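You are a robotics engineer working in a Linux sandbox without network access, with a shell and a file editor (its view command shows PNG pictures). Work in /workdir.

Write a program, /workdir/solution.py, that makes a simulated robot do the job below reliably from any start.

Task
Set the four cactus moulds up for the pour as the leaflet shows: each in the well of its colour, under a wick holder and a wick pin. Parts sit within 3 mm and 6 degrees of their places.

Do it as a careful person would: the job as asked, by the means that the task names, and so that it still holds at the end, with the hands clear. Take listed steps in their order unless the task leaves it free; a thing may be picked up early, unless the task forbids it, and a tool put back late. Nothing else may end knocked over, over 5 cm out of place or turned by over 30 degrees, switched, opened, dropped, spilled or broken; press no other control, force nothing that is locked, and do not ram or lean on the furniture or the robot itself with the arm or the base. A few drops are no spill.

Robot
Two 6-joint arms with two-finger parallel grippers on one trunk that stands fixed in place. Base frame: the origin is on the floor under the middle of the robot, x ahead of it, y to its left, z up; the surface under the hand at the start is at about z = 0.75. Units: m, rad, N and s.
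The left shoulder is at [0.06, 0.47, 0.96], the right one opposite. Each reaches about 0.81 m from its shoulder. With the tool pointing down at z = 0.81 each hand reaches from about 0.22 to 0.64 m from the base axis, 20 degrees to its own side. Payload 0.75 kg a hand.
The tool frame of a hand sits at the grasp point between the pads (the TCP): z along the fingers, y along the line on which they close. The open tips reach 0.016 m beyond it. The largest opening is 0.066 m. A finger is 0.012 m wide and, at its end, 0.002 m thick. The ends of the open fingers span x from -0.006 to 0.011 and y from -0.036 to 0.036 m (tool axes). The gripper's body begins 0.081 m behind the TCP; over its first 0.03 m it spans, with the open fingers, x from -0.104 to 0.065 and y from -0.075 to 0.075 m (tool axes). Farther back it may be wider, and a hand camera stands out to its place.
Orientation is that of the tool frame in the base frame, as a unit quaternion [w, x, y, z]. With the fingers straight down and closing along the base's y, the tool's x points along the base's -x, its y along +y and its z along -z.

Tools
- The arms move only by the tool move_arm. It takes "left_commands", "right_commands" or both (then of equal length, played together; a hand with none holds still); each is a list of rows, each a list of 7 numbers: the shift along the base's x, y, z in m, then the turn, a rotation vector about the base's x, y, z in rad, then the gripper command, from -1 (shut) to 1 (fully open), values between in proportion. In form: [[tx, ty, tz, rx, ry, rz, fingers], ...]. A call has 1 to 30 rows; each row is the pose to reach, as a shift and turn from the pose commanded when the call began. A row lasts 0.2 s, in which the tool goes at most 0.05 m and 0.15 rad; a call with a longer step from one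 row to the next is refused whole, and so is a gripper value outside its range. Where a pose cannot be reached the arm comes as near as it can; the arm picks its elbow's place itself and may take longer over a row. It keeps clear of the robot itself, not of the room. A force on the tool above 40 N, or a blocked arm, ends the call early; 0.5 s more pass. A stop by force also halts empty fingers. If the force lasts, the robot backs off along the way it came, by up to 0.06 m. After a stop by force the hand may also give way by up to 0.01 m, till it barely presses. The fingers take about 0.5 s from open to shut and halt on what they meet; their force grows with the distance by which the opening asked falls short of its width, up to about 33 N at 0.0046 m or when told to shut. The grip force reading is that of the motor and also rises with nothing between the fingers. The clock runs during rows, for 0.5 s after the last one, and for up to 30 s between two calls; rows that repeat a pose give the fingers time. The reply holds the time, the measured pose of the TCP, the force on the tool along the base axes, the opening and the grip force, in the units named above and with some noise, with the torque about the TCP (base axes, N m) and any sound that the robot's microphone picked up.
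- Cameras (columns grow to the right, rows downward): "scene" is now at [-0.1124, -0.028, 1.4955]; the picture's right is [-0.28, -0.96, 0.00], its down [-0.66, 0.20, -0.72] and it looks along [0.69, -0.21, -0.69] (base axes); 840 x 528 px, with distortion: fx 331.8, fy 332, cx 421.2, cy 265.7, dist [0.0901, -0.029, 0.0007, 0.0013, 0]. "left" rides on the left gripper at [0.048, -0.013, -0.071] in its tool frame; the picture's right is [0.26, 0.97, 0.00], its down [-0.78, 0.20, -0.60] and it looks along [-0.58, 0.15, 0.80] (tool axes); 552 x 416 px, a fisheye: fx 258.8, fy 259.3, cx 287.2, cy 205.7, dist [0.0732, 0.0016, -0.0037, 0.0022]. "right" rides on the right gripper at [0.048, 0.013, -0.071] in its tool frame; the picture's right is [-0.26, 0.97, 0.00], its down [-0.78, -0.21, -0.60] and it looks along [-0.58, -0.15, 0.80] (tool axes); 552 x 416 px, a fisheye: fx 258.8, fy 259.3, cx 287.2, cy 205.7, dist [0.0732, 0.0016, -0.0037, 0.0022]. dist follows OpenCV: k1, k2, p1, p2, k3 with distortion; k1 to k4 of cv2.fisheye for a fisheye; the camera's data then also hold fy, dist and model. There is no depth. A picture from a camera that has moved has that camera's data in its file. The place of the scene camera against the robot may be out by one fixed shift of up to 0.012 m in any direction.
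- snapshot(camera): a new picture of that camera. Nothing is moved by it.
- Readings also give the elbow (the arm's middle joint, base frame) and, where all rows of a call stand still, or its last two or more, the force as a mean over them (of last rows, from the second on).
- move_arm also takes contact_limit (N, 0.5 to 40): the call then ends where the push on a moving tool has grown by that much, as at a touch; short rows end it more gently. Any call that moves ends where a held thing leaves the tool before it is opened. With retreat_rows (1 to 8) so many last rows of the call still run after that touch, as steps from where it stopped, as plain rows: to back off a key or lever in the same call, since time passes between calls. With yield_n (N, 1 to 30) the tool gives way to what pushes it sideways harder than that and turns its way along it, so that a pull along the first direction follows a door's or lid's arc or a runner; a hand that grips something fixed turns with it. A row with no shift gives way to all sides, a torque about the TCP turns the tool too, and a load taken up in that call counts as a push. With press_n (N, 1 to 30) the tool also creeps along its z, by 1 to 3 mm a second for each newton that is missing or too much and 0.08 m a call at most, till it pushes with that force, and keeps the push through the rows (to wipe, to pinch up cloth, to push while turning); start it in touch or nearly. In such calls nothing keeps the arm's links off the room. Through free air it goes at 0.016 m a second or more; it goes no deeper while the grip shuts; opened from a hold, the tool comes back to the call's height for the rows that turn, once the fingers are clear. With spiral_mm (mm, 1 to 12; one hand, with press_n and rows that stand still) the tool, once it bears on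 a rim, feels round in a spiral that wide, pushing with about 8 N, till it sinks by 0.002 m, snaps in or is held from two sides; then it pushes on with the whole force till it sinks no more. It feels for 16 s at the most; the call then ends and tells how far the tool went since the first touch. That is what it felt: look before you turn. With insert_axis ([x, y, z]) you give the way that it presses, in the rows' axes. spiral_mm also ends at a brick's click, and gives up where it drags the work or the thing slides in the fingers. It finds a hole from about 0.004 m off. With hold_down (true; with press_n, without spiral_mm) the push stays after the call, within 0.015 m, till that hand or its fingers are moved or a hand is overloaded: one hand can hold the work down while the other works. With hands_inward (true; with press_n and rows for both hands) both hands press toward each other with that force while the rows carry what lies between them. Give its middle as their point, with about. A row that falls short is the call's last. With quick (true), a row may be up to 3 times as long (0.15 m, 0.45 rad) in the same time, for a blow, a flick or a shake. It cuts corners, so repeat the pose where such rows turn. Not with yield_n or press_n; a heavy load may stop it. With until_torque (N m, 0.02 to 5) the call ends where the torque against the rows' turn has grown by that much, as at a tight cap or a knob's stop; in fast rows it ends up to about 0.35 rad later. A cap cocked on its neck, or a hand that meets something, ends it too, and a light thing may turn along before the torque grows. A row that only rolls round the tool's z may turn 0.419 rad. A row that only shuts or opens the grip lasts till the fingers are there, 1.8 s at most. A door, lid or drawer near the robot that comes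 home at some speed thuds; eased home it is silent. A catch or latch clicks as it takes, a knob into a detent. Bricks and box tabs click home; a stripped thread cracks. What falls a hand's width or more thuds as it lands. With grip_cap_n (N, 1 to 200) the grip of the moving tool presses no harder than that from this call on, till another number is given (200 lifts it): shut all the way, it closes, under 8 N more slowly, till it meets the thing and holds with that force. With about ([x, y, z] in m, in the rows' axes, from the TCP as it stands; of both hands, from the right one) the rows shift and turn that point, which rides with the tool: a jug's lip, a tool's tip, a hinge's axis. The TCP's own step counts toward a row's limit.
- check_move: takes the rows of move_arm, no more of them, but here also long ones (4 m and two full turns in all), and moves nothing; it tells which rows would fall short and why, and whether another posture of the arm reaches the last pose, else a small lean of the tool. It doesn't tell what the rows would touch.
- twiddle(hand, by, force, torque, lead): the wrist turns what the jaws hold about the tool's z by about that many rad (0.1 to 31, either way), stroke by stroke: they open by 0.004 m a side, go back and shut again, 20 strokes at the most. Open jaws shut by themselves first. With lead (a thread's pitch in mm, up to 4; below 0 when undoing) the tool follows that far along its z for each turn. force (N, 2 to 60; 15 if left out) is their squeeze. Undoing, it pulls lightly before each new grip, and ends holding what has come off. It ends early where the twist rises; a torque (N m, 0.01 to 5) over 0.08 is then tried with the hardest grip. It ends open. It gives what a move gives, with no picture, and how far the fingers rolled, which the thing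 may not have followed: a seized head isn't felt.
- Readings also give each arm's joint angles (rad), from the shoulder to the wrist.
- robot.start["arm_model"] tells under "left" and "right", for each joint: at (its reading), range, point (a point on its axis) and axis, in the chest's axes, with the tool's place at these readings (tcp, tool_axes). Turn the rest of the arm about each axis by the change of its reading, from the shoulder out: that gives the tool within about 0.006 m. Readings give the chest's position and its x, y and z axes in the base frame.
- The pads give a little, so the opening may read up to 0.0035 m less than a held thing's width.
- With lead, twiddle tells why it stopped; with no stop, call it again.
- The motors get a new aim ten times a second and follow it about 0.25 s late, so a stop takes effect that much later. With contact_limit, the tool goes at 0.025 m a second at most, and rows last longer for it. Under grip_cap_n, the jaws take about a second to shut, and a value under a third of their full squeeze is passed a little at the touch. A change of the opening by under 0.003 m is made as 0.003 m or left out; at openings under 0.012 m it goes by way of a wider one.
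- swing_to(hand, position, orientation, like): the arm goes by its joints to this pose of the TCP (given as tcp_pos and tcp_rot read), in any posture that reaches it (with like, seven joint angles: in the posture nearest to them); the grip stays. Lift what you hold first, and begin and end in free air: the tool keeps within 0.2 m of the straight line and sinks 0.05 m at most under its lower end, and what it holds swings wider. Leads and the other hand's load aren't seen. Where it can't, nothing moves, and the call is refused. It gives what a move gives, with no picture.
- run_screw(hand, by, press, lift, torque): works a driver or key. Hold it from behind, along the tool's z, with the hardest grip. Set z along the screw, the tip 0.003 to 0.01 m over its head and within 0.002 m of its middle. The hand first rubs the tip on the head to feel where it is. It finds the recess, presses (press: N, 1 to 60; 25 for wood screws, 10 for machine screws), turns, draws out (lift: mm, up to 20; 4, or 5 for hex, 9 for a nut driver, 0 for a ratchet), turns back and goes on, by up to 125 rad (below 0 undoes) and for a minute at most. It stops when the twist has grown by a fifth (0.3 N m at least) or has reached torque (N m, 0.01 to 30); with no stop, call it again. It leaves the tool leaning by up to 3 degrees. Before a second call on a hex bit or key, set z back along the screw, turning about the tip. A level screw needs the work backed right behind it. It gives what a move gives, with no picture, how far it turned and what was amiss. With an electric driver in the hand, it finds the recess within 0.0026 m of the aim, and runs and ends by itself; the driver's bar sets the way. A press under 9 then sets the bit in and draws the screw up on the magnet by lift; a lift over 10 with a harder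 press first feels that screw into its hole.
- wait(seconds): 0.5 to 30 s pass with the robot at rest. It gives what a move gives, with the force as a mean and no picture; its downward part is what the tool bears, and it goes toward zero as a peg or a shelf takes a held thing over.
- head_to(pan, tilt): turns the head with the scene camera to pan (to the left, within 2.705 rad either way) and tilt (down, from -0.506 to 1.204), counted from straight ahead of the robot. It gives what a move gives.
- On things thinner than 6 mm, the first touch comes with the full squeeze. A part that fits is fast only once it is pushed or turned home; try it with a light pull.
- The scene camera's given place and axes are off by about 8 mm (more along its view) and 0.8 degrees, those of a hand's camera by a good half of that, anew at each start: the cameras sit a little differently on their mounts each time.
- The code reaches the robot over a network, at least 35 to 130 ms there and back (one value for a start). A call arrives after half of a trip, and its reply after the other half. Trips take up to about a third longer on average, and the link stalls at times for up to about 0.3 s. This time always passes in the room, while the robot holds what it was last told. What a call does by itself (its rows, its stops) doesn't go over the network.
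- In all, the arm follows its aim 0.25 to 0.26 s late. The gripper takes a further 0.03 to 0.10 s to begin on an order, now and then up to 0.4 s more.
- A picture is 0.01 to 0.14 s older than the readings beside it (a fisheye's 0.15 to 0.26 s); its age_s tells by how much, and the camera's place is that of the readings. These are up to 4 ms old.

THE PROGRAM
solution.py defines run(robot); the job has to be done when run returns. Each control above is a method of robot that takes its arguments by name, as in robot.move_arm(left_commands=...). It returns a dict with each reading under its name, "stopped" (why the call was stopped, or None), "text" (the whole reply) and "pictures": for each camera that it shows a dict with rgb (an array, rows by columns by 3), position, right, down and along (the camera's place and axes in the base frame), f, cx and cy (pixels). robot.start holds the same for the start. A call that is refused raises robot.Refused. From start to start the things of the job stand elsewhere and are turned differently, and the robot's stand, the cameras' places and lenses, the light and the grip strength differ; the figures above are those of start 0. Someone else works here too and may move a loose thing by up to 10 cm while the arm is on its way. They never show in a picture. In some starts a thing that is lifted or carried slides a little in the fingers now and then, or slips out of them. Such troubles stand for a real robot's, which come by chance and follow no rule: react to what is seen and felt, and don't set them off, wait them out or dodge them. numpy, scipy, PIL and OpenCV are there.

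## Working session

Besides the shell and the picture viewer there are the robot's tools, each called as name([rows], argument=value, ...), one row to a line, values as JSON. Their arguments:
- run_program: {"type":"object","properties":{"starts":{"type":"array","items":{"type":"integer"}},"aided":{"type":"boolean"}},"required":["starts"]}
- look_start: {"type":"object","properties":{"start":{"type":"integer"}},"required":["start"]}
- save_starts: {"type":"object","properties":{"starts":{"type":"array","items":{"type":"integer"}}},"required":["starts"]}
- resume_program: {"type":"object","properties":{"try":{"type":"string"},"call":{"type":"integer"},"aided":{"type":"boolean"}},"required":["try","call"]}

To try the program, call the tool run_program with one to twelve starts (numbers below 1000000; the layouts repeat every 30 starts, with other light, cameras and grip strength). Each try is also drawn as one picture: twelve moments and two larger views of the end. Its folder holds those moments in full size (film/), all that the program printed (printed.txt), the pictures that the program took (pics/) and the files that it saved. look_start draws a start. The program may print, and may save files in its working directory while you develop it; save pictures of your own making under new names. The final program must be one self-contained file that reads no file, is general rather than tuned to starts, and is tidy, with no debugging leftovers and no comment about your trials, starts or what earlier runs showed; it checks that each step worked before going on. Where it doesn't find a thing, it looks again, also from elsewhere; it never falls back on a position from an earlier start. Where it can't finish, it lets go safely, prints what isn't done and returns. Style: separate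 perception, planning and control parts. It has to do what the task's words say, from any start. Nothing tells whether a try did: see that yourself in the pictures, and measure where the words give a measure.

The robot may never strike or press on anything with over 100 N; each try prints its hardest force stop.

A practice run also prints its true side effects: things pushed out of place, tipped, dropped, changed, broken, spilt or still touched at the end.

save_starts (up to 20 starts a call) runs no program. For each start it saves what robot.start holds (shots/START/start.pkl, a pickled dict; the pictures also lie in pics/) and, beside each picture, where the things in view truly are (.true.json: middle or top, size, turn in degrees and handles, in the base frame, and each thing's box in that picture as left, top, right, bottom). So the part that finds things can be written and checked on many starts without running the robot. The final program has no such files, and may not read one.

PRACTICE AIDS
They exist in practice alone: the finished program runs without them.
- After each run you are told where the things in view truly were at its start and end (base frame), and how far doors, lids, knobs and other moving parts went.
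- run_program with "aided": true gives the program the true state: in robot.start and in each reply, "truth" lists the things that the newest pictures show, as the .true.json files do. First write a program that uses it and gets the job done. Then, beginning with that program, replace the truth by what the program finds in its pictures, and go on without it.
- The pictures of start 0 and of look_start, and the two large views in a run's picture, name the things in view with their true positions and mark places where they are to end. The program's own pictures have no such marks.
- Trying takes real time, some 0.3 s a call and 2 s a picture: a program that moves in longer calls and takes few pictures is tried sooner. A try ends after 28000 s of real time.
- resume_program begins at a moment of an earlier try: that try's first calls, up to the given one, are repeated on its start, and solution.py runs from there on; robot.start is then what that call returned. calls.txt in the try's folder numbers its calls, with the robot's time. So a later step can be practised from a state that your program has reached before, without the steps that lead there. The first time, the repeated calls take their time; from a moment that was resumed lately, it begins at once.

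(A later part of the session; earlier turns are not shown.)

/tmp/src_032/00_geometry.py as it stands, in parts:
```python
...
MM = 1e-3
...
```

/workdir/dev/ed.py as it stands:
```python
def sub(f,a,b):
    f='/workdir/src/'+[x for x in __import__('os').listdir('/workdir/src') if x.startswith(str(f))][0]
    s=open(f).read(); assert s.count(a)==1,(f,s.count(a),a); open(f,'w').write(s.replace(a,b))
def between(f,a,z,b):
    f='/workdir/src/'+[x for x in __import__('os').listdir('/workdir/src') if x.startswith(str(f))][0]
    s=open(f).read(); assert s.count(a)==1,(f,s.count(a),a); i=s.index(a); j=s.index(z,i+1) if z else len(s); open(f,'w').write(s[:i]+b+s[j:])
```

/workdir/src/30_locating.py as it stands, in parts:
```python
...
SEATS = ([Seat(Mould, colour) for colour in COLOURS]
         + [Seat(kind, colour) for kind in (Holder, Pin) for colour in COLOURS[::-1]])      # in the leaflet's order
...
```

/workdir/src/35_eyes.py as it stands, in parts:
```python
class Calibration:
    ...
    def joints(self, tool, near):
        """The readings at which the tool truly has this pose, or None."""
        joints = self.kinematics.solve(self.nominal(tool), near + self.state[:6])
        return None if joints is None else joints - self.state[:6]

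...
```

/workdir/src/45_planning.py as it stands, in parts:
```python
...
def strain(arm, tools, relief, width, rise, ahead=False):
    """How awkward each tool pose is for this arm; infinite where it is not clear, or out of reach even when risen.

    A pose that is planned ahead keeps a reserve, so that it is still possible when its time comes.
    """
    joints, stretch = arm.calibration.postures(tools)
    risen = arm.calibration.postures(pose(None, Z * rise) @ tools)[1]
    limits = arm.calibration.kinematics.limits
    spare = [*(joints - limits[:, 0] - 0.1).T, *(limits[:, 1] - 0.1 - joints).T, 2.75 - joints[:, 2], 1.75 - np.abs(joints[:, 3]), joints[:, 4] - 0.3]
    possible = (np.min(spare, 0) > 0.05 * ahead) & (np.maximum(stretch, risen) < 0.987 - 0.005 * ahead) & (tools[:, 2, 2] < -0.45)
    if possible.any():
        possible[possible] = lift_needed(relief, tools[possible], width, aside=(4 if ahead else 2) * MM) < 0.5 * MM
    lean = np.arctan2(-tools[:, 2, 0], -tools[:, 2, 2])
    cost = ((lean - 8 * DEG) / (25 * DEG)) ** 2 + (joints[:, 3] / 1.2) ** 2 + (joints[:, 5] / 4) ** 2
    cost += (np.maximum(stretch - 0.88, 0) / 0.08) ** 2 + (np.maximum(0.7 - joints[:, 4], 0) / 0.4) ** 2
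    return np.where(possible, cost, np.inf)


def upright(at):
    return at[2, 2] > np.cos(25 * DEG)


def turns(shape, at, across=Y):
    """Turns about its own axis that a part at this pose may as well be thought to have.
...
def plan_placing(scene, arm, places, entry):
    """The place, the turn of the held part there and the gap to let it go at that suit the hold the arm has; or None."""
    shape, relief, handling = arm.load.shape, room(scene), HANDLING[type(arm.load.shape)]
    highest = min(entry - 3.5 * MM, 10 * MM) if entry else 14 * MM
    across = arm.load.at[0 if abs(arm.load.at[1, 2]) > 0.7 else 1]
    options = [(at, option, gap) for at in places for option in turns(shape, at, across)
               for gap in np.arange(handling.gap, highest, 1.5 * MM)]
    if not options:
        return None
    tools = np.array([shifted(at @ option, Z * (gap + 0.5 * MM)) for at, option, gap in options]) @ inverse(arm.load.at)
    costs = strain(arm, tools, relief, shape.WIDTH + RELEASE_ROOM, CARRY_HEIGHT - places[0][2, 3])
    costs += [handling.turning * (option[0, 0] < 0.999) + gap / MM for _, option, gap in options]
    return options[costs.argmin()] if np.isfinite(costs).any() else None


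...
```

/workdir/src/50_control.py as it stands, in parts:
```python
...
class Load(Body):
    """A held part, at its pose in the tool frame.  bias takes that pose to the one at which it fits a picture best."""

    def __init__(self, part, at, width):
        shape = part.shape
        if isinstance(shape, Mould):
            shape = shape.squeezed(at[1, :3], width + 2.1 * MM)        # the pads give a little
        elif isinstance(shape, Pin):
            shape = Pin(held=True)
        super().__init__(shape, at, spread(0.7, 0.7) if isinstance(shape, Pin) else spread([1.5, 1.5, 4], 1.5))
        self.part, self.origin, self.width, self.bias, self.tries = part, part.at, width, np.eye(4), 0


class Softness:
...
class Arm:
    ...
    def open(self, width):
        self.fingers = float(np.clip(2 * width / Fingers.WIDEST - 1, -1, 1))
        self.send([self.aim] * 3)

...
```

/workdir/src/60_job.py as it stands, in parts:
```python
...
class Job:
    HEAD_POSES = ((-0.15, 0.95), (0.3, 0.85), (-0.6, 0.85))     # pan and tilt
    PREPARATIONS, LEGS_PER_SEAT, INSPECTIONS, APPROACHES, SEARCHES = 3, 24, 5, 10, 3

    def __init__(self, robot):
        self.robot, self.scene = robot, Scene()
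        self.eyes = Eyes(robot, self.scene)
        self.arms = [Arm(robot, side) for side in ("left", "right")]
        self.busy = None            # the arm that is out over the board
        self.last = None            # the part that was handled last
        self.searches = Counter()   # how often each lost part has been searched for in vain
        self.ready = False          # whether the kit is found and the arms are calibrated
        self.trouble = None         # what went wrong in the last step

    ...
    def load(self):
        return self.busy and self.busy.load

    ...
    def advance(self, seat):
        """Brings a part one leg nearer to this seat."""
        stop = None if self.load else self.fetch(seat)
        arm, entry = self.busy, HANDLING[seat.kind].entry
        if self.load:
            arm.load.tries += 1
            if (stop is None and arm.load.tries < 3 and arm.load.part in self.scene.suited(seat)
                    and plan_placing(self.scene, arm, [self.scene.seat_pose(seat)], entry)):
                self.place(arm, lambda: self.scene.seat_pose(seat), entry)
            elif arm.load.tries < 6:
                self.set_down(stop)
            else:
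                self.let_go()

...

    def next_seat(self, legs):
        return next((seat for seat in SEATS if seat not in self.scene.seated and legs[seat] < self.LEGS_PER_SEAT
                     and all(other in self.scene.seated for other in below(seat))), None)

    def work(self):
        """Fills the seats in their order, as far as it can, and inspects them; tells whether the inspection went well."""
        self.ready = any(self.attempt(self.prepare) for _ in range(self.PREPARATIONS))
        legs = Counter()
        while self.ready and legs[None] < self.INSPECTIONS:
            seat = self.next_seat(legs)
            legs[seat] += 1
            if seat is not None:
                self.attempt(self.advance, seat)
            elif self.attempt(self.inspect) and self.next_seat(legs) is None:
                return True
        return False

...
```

```bash
cd /workdir; cp -r src /tmp/src_034; cat > /tmp/e.py <<'EOF'
exec(open('/workdir/dev/ed.py').read())
sub(45,'''    options = [(at, option, gap) for at in places for option in turns(shape, at, across)
               for gap in np.arange(handling.gap, highest, 1.5 * MM)]
''','''    count = 1 if entry and arm.load.keeps_turn else None
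    options = [(at, option, gap) for at in places for option in turns(shape, at, across)[:count]
               for gap in np.arange(handling.gap, highest, 1.5 * MM)]
''')
sub(45,'''    spare = [*(joints - limits[:, 0] - 0.1).T, *(limits[:, 1] - 0.1 - joints).T, 2.75 - joints[:, 2], 1.75 - np.abs(joints[:, 3]), joints[:, 4] - 0.3]
    possible = (np.min(spare, 0) > 0.05 * ahead) & (np.maximum(stretch, risen) < 0.987 - 0.005 * ahead) & (tools[:, 2, 2] < -0.45)
''','''    spare = [*(joints - limits[:, 0] - 0.1).T, *(limits[:, 1] - 0.1 - joints).T,
             2.75 - joints[:, 2], 1.75 - np.abs(joints[:, 3]), joints[:, 4] - 0.3]
    in_reach = np.maximum(stretch, risen) < 0.987 - 0.005 * ahead
    possible = (np.min(spare, 0) > 0.05 * ahead) & in_reach & (tools[:, 2, 2] < -0.45)
''')
sub(50,'''    """A held part, at its pose in the tool frame.  bias takes that pose to the one at which it fits a picture best."""
''','''    """A held part, at its pose in the tool frame.

    bias takes that pose to the one at which it fits a picture best.  keeps_turn: it is to go into a well unturned.
    """
''')
sub(50,'''        self.part, self.origin, self.width, self.bias, self.tries = part, part.at, width, np.eye(4), 0
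''','''        self.part, self.origin, self.width, self.bias, self.tries = part, part.at, width, np.eye(4), 0
        self.keeps_turn = isinstance(shape, Mould) and upright(part.at)
''')
sub(60,'''    PREPARATIONS, LEGS_PER_SEAT, INSPECTIONS, APPROACHES, SEARCHES = 3, 24, 5, 10, 3
''','''    PREPARATIONS, INSPECTIONS, APPROACHES, SEARCHES = 3, 5, 10, 3
    LEGS_PER_SEAT, LEGS_UNTURNED = 24, 8
''')
sub(60,'''        self.searches = Counter()   # how often each lost part has been searched for in vain
''','''        self.legs = Counter()       # how many legs have been spent on each seat; on None, how many inspections
        self.searches = Counter()   # how often each lost part has been searched for in vain
''')
sub(60,'''            arm.load.tries += 1
''','''            arm.load.tries += 1
            arm.load.keeps_turn &= self.legs[seat] <= self.LEGS_UNTURNED
''')
sub(60,'''    def next_seat(self, legs):
        return next((seat for seat in SEATS if seat not in self.scene.seated and legs[seat] < self.LEGS_PER_SEAT
''','''    def next_seat(self):
        return next((seat for seat in SEATS if seat not in self.scene.seated and self.legs[seat] < self.LEGS_PER_SEAT
''')
sub(60,'''        legs = Counter()
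        while self.ready and legs[None] < self.INSPECTIONS:
            seat = self.next_seat(legs)
            legs[seat] += 1
''','''        while self.ready and self.legs[None] < self.INSPECTIONS:
            seat = self.next_seat()
            self.legs[seat] += 1
''')
sub(60,'self.next_seat(legs) is None','self.next_seat() is None')
EOF
python3 /tmp/e.py; grep -n "legs" dev/hook.py dev/x*.py; awk 'length>135 {print FILENAME": "FNR": "length}' src/*; cat src/30_locating.py
```

```text
src/10_shapes.py: 292: 138
src/10_shapes.py: 293: 139
src/30_locating.py: 261: 136
src/30_locating.py: 408: 140
src/30_locating.py: 457: 142
src/45_planning.py: 110: 137
src/50_control.py: 127: 136


class Relief:
    """The height of everything on and round the board, on a grid."""
    CELL, CORNER, SIZE = 2 * MM, np.array([-0.1, -0.95]), (520, 950)

    def __init__(self, pieces, pits=()):
        grid = np.full(self.SIZE, TABLE, np.float32)
        for corners in sorted(pieces, key=lambda corners: corners[:, 2].max()) + list(pits):
            cells = np.round((corners[:, 1::-1] - self.CORNER[::-1]) / self.CELL * 16).astype(np.int32)
            cv2.fillConvexPoly(grid, cv2.convexHull(cells), float(corners[:, 2].max()), shift=4)
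        self.grids = {0: grid}

    def height(self, points, margin=0.0):
        """The greatest height within margin of each point; with a margin below zero, the least."""
        cells = round(margin / self.CELL)
        if cells not in self.grids:
            disc = cv2.getStructuringElement(cv2.MORPH_ELLIPSE, (2 * abs(cells) + 1,) * 2)
            self.grids[cells] = (cv2.dilate if cells > 0 else cv2.erode)(self.grids[0], disc)
        index = np.clip(((points[..., :2] - self.CORNER) / self.CELL + 0.5).astype(np.int32), 0, np.array(self.SIZE) - 1)
        return self.grids[cells][index[..., 0], index[..., 1]]

    def depth(self, poses, points, margin):
        """How far each pose has to rise for these points, given in its frame, to come clear."""
        placed = np.float32(points) @ np.float32(poses[:, :3, :3]).transpose(0, 2, 1) + np.float32(poses[:, None, :3, 3])
        return (self.height(placed, margin) - placed[..., 2]).max(1)


def pieces_of(bodies):
    return [transform(body.at, piece) for body in bodies for piece in body.shape.pieces]


def flat_grid(frame, half, pitch):
    """Points on a rectangle in the xy plane of a frame."""
    x, y = np.meshgrid(*(np.arange(-h, h + 1e-9, pitch) for h in half))
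    return transform(frame, np.stack([x.ravel(), y.ravel(), 0 * x.ravel()], 1))


def rests(shape):
    """The ways in which a shape can come to rest on level ground, the usual one first, each as a list of poses turned about z.

    Each pose has the shape's middle over the origin and its support at z = 0.
    """
    def poses(rotation, count=1, whole=2 * np.pi):
        T = pose(rotation, -rotation @ shape.middle * [1, 1, 0])
        T = shifted(T, -Z * transform(T, shape.points)[:, 2].min())
        return [spin(whole * k / count) @ T for k in range(count)]

    if isinstance(shape, Holder):
        return [poses(np.eye(3), 36, np.pi)]
    if isinstance(shape, Pin):
        return [poses(turn(Y * np.pi / 2), 24)]
    return [poses(np.eye(3)), poses(turn(Y * np.pi / 2), 12), poses(turn(Y * np.pi))]


def colour_miss(logs, shape):
    """How far these log colours are from the shape's own; brightness counts less than hue."""
    step = logs - log_colour(shape.colour)
    return np.linalg.norm(step - 0.6 * step.mean(-1, keepdims=True), axis=-1)


def outline_support(sight, shape, rest, places, tile):
    """How well (0 to 1) the picture shows the shape, in this rest, at each place."""
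    plain = np.eye(3) - 0.5 / 3
    expected = np.array([colour_step(shape.colour, ground) for ground in GROUNDS if ground != shape.colour]) @ plain
    support = np.zeros(len(places))
    tiles = np.unique(np.round(places / tile), axis=0, return_inverse=True)[1].ravel()
    for k in range(tiles.max() + 1):
        here = places[tiles == k]
        rim = outline(transform(rest, shape.points), sight.camera[:3, 3] - here.mean(0), 24, 0)
        probes = rim.point + np.array([-1, 1])[:, None, None] * shape.probe * rim.outward
        logs, shown = log_pixels(sight, here[:, None, None] + probes)
        inner, outer = np.moveaxis(logs, 1, 0)
        miss = np.linalg.norm(((outer - inner) @ plain)[:, :, None] - expected, axis=3) / np.linalg.norm(expected, axis=1)
        alike = np.clip(2 - colour_miss(inner, shape) / 0.35, 0, 1)
        support[tiles == k] = np.mean(np.maximum(1 - miss.min(2), 0) * alike * shown.all(1), 1)
    return support


def head_support(sight, middles):
    """How well (0 to 1) the picture shows a pin's head at each of these points: a small black spot, maybe with a gleam."""
    rays = unit(middles - sight.camera[:3, 3])
    across = unit(np.cross(rays, X))
    ring = spokes(12)[:, :2] @ np.stack([across, np.cross(rays, across)], 1)
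    logs, shown = log_pixels(sight, middles[:, None] + np.array([3, 5.8, 11.5])[:, None, None, None] * MM * ring)
    black = np.clip(2 - colour_miss(logs[:2], Pin) / 0.3, 0, 1)
    brightness = logs.max(3)
    rise = np.clip((brightness[2] - brightness[:2]) / 0.6, 0, 1)
    return np.mean((black * rise).max(0) * shown.all(0), 1)


def shaft_support(sight, middle, axes, others):
    """How much of a pin's shaft, a thin line, the picture shows for each axis through its head, less what it fails to show."""
    across = np.cross(axes, unit(middle - sight.camera[:3, 3]))
    lengths = np.arange(11, 50, 4) * MM
    stations = middle - axes[:, None] * lengths[:, None]
    logs, shown = log_pixels(sight, stations[:, :, None] + unit(across)[:, None, None] * np.linspace(-3.6, 3.6, 9)[:, None] * MM)
    profile = logs.mean(3)
    ridge = np.abs(profile - np.linspace(profile[..., 0], profile[..., -1], 9, axis=2)).max(2)
    ridge -= np.abs(profile[..., 0] - profile[..., -1]) / 2
    counts = shown.all(2) & ~covered(sight, stations, others) & (np.linalg.norm(across, axis=1)[:, None] * lengths > 10 * MM)
    return np.sum(counts * (np.clip(ridge / 0.2, 0, 1) - 0.4), 1)


def barrel_support(sight, tint, middles, axes, probe):
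    """How well (-1 to 1) the picture shows a mould's outline for each middle and axis: this hue inside it, another outside."""
    out = spokes(24) @ towards(middles.mean(0) - sight.camera[:3, 3]).T
    along = (axes @ out.T)[..., None]
    radius, height = (np.array(Mould.PROFILE) - [0, Mould.middle[2]]).T
    ring = np.argmax(np.sqrt(1 - along ** 2) * radius + along * height, 2)
    rim = middles[:, None] + radius[ring, None] * unit(out - along * axes[:, None]) + height[ring, None] * axes[:, None]
    logs, shown = log_pixels(sight, rim + np.array([-probe, probe])[:, None, None, None] * out)
    inner, outer = np.linalg.norm(hue(logs) - tint, axis=3)
    alike = np.clip(2 - inner / (0.4 * np.linalg.norm(tint) + 0.02), 0, 1)
    return np.mean(np.clip((outer - inner) / 0.2, -1, 1) * alike * shown.all(0), 1)


def end_support(sight, middles, axes):
    """How well (-1 to 1) the end of a mould that faces the camera looks its part: the mouth is dark inside its rim, the base isn't."""
    eye = sight.camera[:3, 3]
    mouth = np.sum(axes * (eye - middles), 1) > 0
    axes = np.where(mouth[:, None], axes, -axes)
    ends, across = middles + axes * Mould.HEIGHT / 2, unit(np.cross(axes, eye - middles))
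    ring = spokes(10)[:, :2] @ np.stack([across, np.cross(axes, across)], 1)
    inside, rim = log_pixels(sight, ends[:, None] + np.array([12, 21.5])[:, None, None, None] * MM * ring)[0].mean(3)
    dark = np.clip((rim - inside) / 0.4, 0, 1).mean(1)
    return np.clip(np.sum(axes * unit(eye - ends), 1) / 0.3, 0, 1) * np.where(mouth, dark - 0.3, -dark)


def lacks_colour(sight, body, others):
    """Whether the picture shows the place of a body, but not its colour."""
    shape = body.shape
    rim = outline(transform(body.at, shape.points), sight.camera[:3, 3], 24, 0)
    points = rim.point - shape.probe * rim.outward
    logs, shown = log_pixels(sight, points)
    shown &= ~covered(sight, points, others)
    if isinstance(shape, Pin):
        return shown.any() and head_support(sight, transform(body.at, [shape.middle]))[0] < 0.4 * shown.mean()
    return shown.sum() > 3 and np.median(colour_miss(logs[shown], shape)) > 0.75


def likeliest(sight, shape, places, share):
    """The indices of that share of these places whose pixels have most nearly the shape's colour."""
    logs, shown = log_pixels(sight, places)
    shown = np.flatnonzero(shown)
    return shown[np.argsort(colour_miss(logs[shown], shape))[:max(1, int(share * len(shown)))]]


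def best_apart(scores, points, count, apart):
    """The indices of the best scores, no two with their points close together."""
    order, kept = np.argsort(np.negative(scores)), []
    while len(order) and len(kept) < count:
        kept.append(order[0])
        order = order[np.linalg.norm(points[order] - points[order[0]], axis=1) > apart]
    return kept


def rough_rests(sight, shape, way, places, relief):
    """The few poses, of one way of resting, at which the picture looks most like the shape."""
    scores, poses = [], []
    for rest in way:
        feet = transform(rest, shape.points)
        here = places.copy()
        here[:, 2] = relief.height(places[:, None] + feet[feet[:, 2] < 1.5 * MM]).max(1)
        support = outline_support(sight, shape, rest, here, 0.4 * abs(sight.camera[2, 3] - TABLE))
        for k in np.argsort(-support)[:40]:
            if support[k] > 0.25:
                scores.append(support[k])
                poses.append(shifted(rest, here[k]))
    return [poses[k] for k in best_apart(scores, np.array([transform(at, shape.middle) for at in poses]), 6, 15 * MM)]


def rough_moulds(sights, shape, spot):
    """Likely poses of a mould near this spot, whichever way it lies, by a random search that narrows round by round."""
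    def tint(sight):
        points = flat_grid(pose(towards(spot - sight.camera[:3, 3]), spot), (48 * MM, 48 * MM), 3 * MM)
        return np.median(hue(log_pixels(sight, points[likeliest(sight, shape, points, 0.12)])[0]), 0)

    rng, tints = np.random.default_rng(0), [tint(sight) for sight in sights]
    middles, axes = spot[None], np.zeros((1, 3))
    for shift, tilt, keep in ((18 * MM, 1, 10), (7 * MM, 1, 30), (3.5 * MM, 0.3, 20), (2 * MM, 0.12, 12), (1 * MM, 0.06, 4)):
        middles, axes = (np.repeat(kept, 2400 // len(kept), 0) for kept in (middles, axes))
        middles, axes = rng.normal(middles, shift), unit(rng.normal(axes, tilt))
        support = np.mean([barrel_support(sight, tint, middles, axes, 1 * MM + 0.6 * shift) + 0.5 * end_support(sight, middles, axes)
                           for sight, tint in zip(sights, tints)], 0)
        best = best_apart(support, axes, keep, 0.25)
        middles, axes, support = middles[best], axes[best], support[best]
    likely = support > max(0.55, support[0] - 0.2)
    return [pose(towards(axis), middle - shape.middle[2] * axis) for middle, axis in zip(middles[likely], axes[likely])]


def rough_pins(sights, spot, others, bedrock):
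    """Likely poses of a pin whose head shows near this spot in the first picture: lying level, or leaning on something."""
    ray = unit(spot - sights[0].camera[:3, 3])
    middles = spot + filled(box_corners((0, 0), 4 * MM, 4 * MM, -60 * MM, 30 * MM), (9, 9, 61)) @ towards(ray).T
    support = sum(head_support(sight, middles) for sight in sights) * (middles[:, 2] > TABLE)
    middle = middles[support >= 0.96 * support.max()].mean(0)
    height, angle = np.linspace(-1, 1, 2500), np.arange(2500) * np.pi * (3 - np.sqrt(5))
    axes = np.stack([np.sqrt(1 - height ** 2) * np.cos(angle), np.sqrt(1 - height ** 2) * np.sin(angle), height], 1)
    axes, relief = np.vstack([spokes(180), axes]), Relief(pieces_of(others))
    shafts = middle - axes[:, None] * np.linspace(12 * MM, Pin.middle[2], 11)[:, None]
    lying = (axes[:, 2] == 0) & (middle[2] < relief.height(middle, 4 * MM) + Pin.WIDTH)
    leaning = np.any(shafts[..., 2] < relief.height(shafts, 2 * MM) + 2 * MM, 1)
    axes = axes[(lying | leaning) & np.all(shafts[..., 2] > bedrock.height(shafts, -4 * MM) - 2 * MM, 1)]
    support = sum(shaft_support(sight, middle, axes, others) for sight in sights) + 0.5 * axes[:, 2] + 1.5 * (axes[:, 2] == 0)
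    return [pose(towards(axes[k]), middle - Pin.middle[2] * axes[k]) for k in best_apart(support, axes, 10, 16 * DEG)]


def rough_stands(sight, shape):
    """The few poses at which a picture from the head looks most like the stand, each the right way round by its rings."""
    def ring_miss(at):
        rings = np.array([np.mean(shape.RING) * spokes(24) + [0, y, shape.TOP] for y in shape.WELL_Y.values()])
        steps = log_pixels(sight, transform(at, rings))[0] - np.array([[log_colour(colour + " ring")] for colour in shape.WELL_Y])
        return steps.std(2).mean()

    places = flat_grid(pose(None, (0.45, 0, BOARD)), (0.25, 0.5), 14 * MM)
    places = places[likeliest(sight, shape, places + Z * shape.TOP, 0.25)]
    angles = np.arange(-90, 90, 5) * DEG
    support = np.array([outline_support(sight, shape, spin(angle), places, 1.0) for angle in angles])
    roughs = [shifted(spin(angles[support[:, k].argmax()]), places[k]) for k in best_apart(support.max(0), places, 6, 30 * MM)]
    fits = [locate_body(sight.view, sight.camera, Body(shape, rough, spread([1, 1, 3], [14, 14, 8]))) for rough in roughs]
    best = best_apart([one.matched for one in fits], np.array([one.at[:3, 3] for one in fits]), 3, 20 * MM)
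    return [min(fits[k].at, fits[k].at @ spin(np.pi), key=ring_miss) for k in best]


def levelled(at, height):
    return shifted(spin(heading(at[:3, 0])), [*at[:2, 3], height])


def level_doubt(at, turns, shifts):
    """A covariance of the pose at, from standard deviations along the base's axes."""
    return reframed(spread(turns, shifts), pose(at[:3, :3].T))


Seat = namedtuple("Seat", "kind colour")
SEATS = ([Seat(Mould, colour) for colour in COLOURS]
         + [Seat(kind, colour) for kind in (Holder, Pin) for colour in COLOURS[::-1]])      # in the leaflet's order


def below(seat):
    """The seats at the same well that have to be filled first."""
    return [other for other in SEATS[:SEATS.index(seat)] if other.colour == seat.colour]


def misfit(shape, at, goal):
    """How far a part at this pose is from the goal pose: sideways at its worst hole or tip, upward, and in tilt."""
    points = np.array([[x, 0, 0] for x, _ in getattr(shape, "HOLES", [(0, 0)])], float)
    offsets = min((transform(at, points * sign) - transform(goal, points) for sign in (1, -1)), key=np.linalg.norm)
    return np.linalg.norm(offsets[:, :2], axis=1).max(), offsets[:, 2].mean(), angle_between(at[:3, 2], goal[:3, 2])


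class Scene:
    """Where the board, the stand and the twelve parts are believed to be.

    A held part has no pose.  A lost one keeps the pose at which it was last seen, if any.
    """
    FLAT = spread([1e-3, 1e-3, 1], [8, 8, 1e-3])        # the doubt of something that stands flat, before it is fitted

    def __init__(self):
        self.board, self.stand = Body(Board(), None), Body(Stand(), None)
        self.parts = [Body(Mould(colour), None) for colour in COLOURS] + [Body(kind(), None) for kind in (Holder, Pin) for _ in COLOURS]
        self.lost = list(self.parts)
        self.seated, self.on_stand = {}, {}             # the part in each filled seat, and its pose on the stand

    def placed(self, but=None, ghosts=False):
        return [body for body in [self.board, self.stand] + self.parts
                if body.at is not None and body is not but and (ghosts or body not in self.lost)]

    def suited(self, seat):
        """The parts that could fill this seat and are in no other."""
        return [part for part in self.parts if isinstance(part.shape, seat.kind) and part not in self.seated.values()
                and (seat.kind is not Mould or part.shape.colour == seat.colour)]

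    def seat_pose(self, seat):
        well = self.stand.at @ pose(None, Y * Stand.WELL_Y[seat.colour])
        if seat.kind is Mould:
            return shifted(well, Z * Stand.WELL_FLOOR)
        if seat.kind is Holder:
            return shifted(well, Z * Stand.POST_TOP)
        holder = self.seated.get(Seat(Holder, seat.colour))
        hole = shifted(well, Z * Stand.POST_TOP) if holder is None else holder.at
        return pose(well[:3, :3], hole[:3, 3] + Z * (Holder.HEIGHT - Pin.SHAFT))

    def accept(self, part):
        """Counts a part as seated if it sits in a free seat of its own; tells whether it does."""
        for seat in SEATS:
            if seat not in self.seated and part in self.suited(seat):
                sideways, upward, tilt = misfit(part.shape, part.at, self.seat_pose(seat))
                if sideways < 2.5 * MM and abs(upward) < 2.2 * MM and tilt < 4.5 * DEG:
                    self.seated[seat], self.on_stand[seat] = part, inverse(self.stand.at) @ part.at
        return part in self.seated.values()

    def follow_stand(self):
        """Seated parts go where the stand goes."""
        for seat, part in self.seated.items():
            part.at = self.stand.at @ self.on_stand[seat]
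            part.doubt = reframed(self.stand.doubt, inverse(self.on_stand[seat])) + spread(0.3, 0.3)

    def jostle(self):
        """Allows for a touch that may have shifted the stand."""
        self.stand.doubt = self.stand.doubt + spread([0, 0, 0.4], [1.2, 1.2, 0])
        self.follow_stand()

    def unseat(self, part):
        self.seated = {seat: other for seat, other in self.seated.items() if other is not part}

    def lose(self, part):
        self.unseat(part)
        if part not in self.lost:
            self.lost.append(part)

    def find_stand(self, view, camera, doubt):
        """Finds the stand and the board in a picture from the head; gives that camera's pose, or None."""
        def board_as_it_was(stand):
            return self.board

        def board_under(stand):
            return Body(self.board.shape, levelled(stand, BOARD) @ pose(None, np.negative(Board.STAND)), self.FLAT)

        def board_near(stand):
            anywhere = Body(self.board.shape, board_under(stand).at, spread([0.5, 0.5, 8], [45, 45, 5]))
            return Body(self.board.shape, levelled(locate_body(view, camera, anywhere).at, BOARD), self.FLAT)

        stands = rough_stands(Sight(view, camera), self.stand.shape)
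        for board in [board_as_it_was] * (self.board.at is not None) + [board_under, board_near]:
            fits = [self.fit_kit(view, camera, doubt, stand, board(stand)) for stand in stands]
            fits = [kit for kit in fits if min(share_matched([one]) for one in kit.bodies[:2]) > 0.45
                    and np.linalg.norm((kit.camera - camera)[:3, 3]) < 35 * MM]
            if fits:
                kit = max(fits, key=lambda kit: sum(one.matched for one in kit.bodies))
                self.put_kit(kit.bodies[0].at, kit.bodies[1].at)
                return kit.camera
        return None

    def fit_kit(self, view, camera, doubt, stand, board):
        """Fits the camera, a level stand near this pose with its seated parts, and this board."""
        def fitted(stand, board):
            seated = [Body(part.shape, stand @ self.on_stand[seat], self.FLAT) for seat, part in self.seated.items()]
            return locate_camera(view, camera, doubt, [Body(self.stand.shape, stand, self.FLAT), board] + seated)

        kit = fitted(levelled(stand, BOARD), board)
        if board.doubt is None or np.linalg.norm((kit.camera - camera)[:3, 3]) < 10 * MM:
            return kit
        stand, under = (levelled(camera @ inverse(kit.camera) @ one.at, BOARD) for one in kit.bodies[:2])
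        return fitted(stand, Body(board.shape, under, self.FLAT))

    def put_kit(self, stand, board):
        """Gives the stand and the board these poses; the parts go along with them."""
        for part in self.parts:
            if part.at is not None:
                part.at = board @ inverse(self.board.at) @ part.at
        self.board.at, self.stand.at, self.stand.doubt = board, stand, spread([1e-3, 1e-3, 0.3], [1, 1, 1e-3])
        self.follow_stand()

    def bedrock(self):
        """The relief of the board and the stand, with their wells and holes, which no part can sink into."""
        kit = self.board, self.stand
        return Relief(pieces_of(kit), [transform(body.at, pit) for body in kit for pit in body.shape.pits])

    def behind_twin(self, sight, kind, points):
        """Which points lie, in this picture, on a known part of this kind."""
        eye = sight.camera[:3, 3]
        return hidden(2 * points - eye, eye, [body for body in self.placed() if isinstance(body.shape, kind)])

    def open_places(self, sight, shape, relief):
        """Places on and beside the board, in plain view, at which the picture has about the shape's colour."""
        places = flat_grid(self.board.at, np.array(Board.HALF) + [0.02, 0.15], shape.probe)
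        places[:, 2] = relief.height(places, 6 * MM)
        places = places[~covered(sight, places + Z * shape.WIDTH / 2, self.placed())]
        return places[likeliest(sight, shape, places + Z * shape.WIDTH / 2, 0.15)]

    def black_spots(self, sight):
        """Points at which the picture may show the head of a lost pin, likeliest first."""
        eye = sight.camera[:3, 3]
        middles = self.open_places(sight, Pin, Relief(pieces_of(self.placed()))) + Z * Pin.WIDTH / 2
        support = head_support(sight, middles)
        best = best_apart(support, unit(middles - eye) * abs(eye[2] - BOARD), 8, 11 * MM)
        return [middles[k] for k in best if support[k] > 0.5 and not self.behind_twin(sight, Pin, middles[[k]])[0]][:3]

    def guesses(self, shape, sights, spot):
        """Lists of bodies that a lost part may be fitted from, a list for each way of resting, the usual ones first.

        Close looks at a spot can tell how it leans; a single picture (no spot) is trusted only with level rests.
        """
        def guess(at, doubt):
            return Body(shape, at, reframed(doubt, pose(None, shape.middle)))

        close = spot is not None
        holes = [transform(self.board.at, hole) - Z * Pin.SHAFT for hole in Board.BLOCK_HOLES] * isinstance(shape, Pin)
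        seats = [self.seat_pose(seat) for seat in SEATS if isinstance(shape, seat.kind) and seat not in self.seated
                 and (seat.kind is not Pin or Seat(Holder, seat.colour) in self.seated)]
        usual = [Body(shape, pose(None, hole), spread([1, 1, 0.1], [2, 2, 0.3])) for hole in holes]
        usual += [Body(shape, at, spread([5, 5, 4], [2, 2, 4]) if close else spread([1, 1, 2], 1.5)) for at in seats]
        if isinstance(shape, Pin):
            yield usual
            for head in self.black_spots(sights[0])[:2] if close else []:
                yield [guess(at, level_doubt(at, 5 if abs(at[2, 2]) > 0.01 else [1.5, 1.5, 3], 1.5))
                       for at in rough_pins(sights, head, self.placed(), self.bedrock())]
        elif isinstance(shape, Mould) and close:
            ends = np.eye(4), pose(turn(Y * np.pi), 2 * shape.middle)
            yield [guess(at @ end, spread([5, 5, 7], 2.5)) for at in seats + rough_moulds(sights, shape, spot) for end in ends]
        else:
            relief = Relief(pieces_of(self.placed()))
            places = self.open_places(sights[0], shape, relief)
            places = places[~self.behind_twin(sights[0], type(shape), places + Z * shape.WIDTH / 2)]
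            turns, shifts = ([9, 9, 9], [4, 4, 5]) if close else ([3, 3, 8], [4, 4, 1])
            for way in rests(shape) if len(places) else []:
                yield usual + [Body(shape, at, level_doubt(at, turns, shifts)) for at in rough_rests(sights[0], shape, way, places, relief)]
                usual = []

    def sightings(self, part, sights, spot=None):
        """Fits of a lost part that these pictures bear out, likeliest first."""
        shape, known, bedrock, found = part.shape, self.placed(), self.bedrock(), []
        least = 0.62 if isinstance(shape, Mould) and spot is not None else 0.5
        for unusual, guesses in enumerate(self.guesses(shape, sights, spot)):
            for guess in guesses:
                result = locate_in_all(sights, guess, known)
                middle, merit = transform(result.at, [shape.middle]), result.score + 0.3 * result.matched
                if isinstance(shape, Mould):
                    merit += 30 * sum(end_support(sight, middle, result.at[None, :3, 2])[0] for sight in sights)
                if (result.matched >= max(least * result.sought, 14 * len(sights))
                        and bedrock.depth(result.at[None], np.vstack(shape.pieces), -4 * MM)[0] < 5 * MM
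                        and not all(self.behind_twin(sight, type(shape), middle)[0] for sight in sights)
                        and not any(lacks_colour(sight, Body(shape, result.at), known) for sight in sights)):
                    found.append((merit * (0.7 if unusual else 1), result))
            found.sort(key=lambda entry: -entry[0])
            if found and share_matched([found[0][1]]) > 0.75:
                break
        return [result for _, result in found]

    def hints(self, part, sight):
        """Points at which a lost part is worth a close look, by this picture."""
        if isinstance(part.shape, Pin):
            return self.black_spots(sight)
        return [transform(result.at, part.shape.middle) for result in self.sightings(part, [sight])[:3]]

    def find(self, part, sights, spot=None):
        """Gives a lost part its pose if these pictures show it; tells whether they do."""
        for result in self.sightings(part, sights, spot)[:1]:
            part.at, part.doubt = result.at, result.doubt + level_doubt(result.at, [0.7, 0.7, 1], [2, 2, 1])
            self.lost.remove(part)
            self.settle(part, sights[-1])
        return part not in self.lost

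    def settle(self, part, sight):
        """Where a part seems to stand or lie level on what is under it, and the picture allows it, takes it that it does."""
        shape, known, axis = part.shape, self.placed(part), part.at[:3, 2]
        aim = max(Z, -Z, unit(axis * [1, 1, 0]), key=axis.dot)
        R = turn(np.cross(axis, aim)) @ part.at[:3, :3]
        level = pose(R, transform(part.at, shape.middle) - R @ shape.middle)
        points = transform(level, shape.points)
        feet = points[points[:, 2] < points[:, 2].min() + 0.2 * MM]
        rise = Relief(pieces_of(known)).height(feet).max() - feet[:, 2].min()
        if abs(rise) < 5 * MM and angle_between(axis, aim) < 8 * DEG:
            view, camera, others = sight.view, sight.camera, blockers_in(sight, known)
            resting = Body(shape, shifted(level, Z * rise), level_doubt(level, [0.1, 0.1, 3], [3, 3, 0.1]) + spread([0, 0, 4], 0))
            free, held = fit(view, camera, None, [part], others, None, (1.5,)).bodies[0], fit(view, camera, None, [resting], others).bodies[0]
            if held.matched > 0.85 * free.matched:
                part.at, part.doubt = held.at, held.doubt + level_doubt(level, [0, 0, 1], [2, 2, 0])
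```

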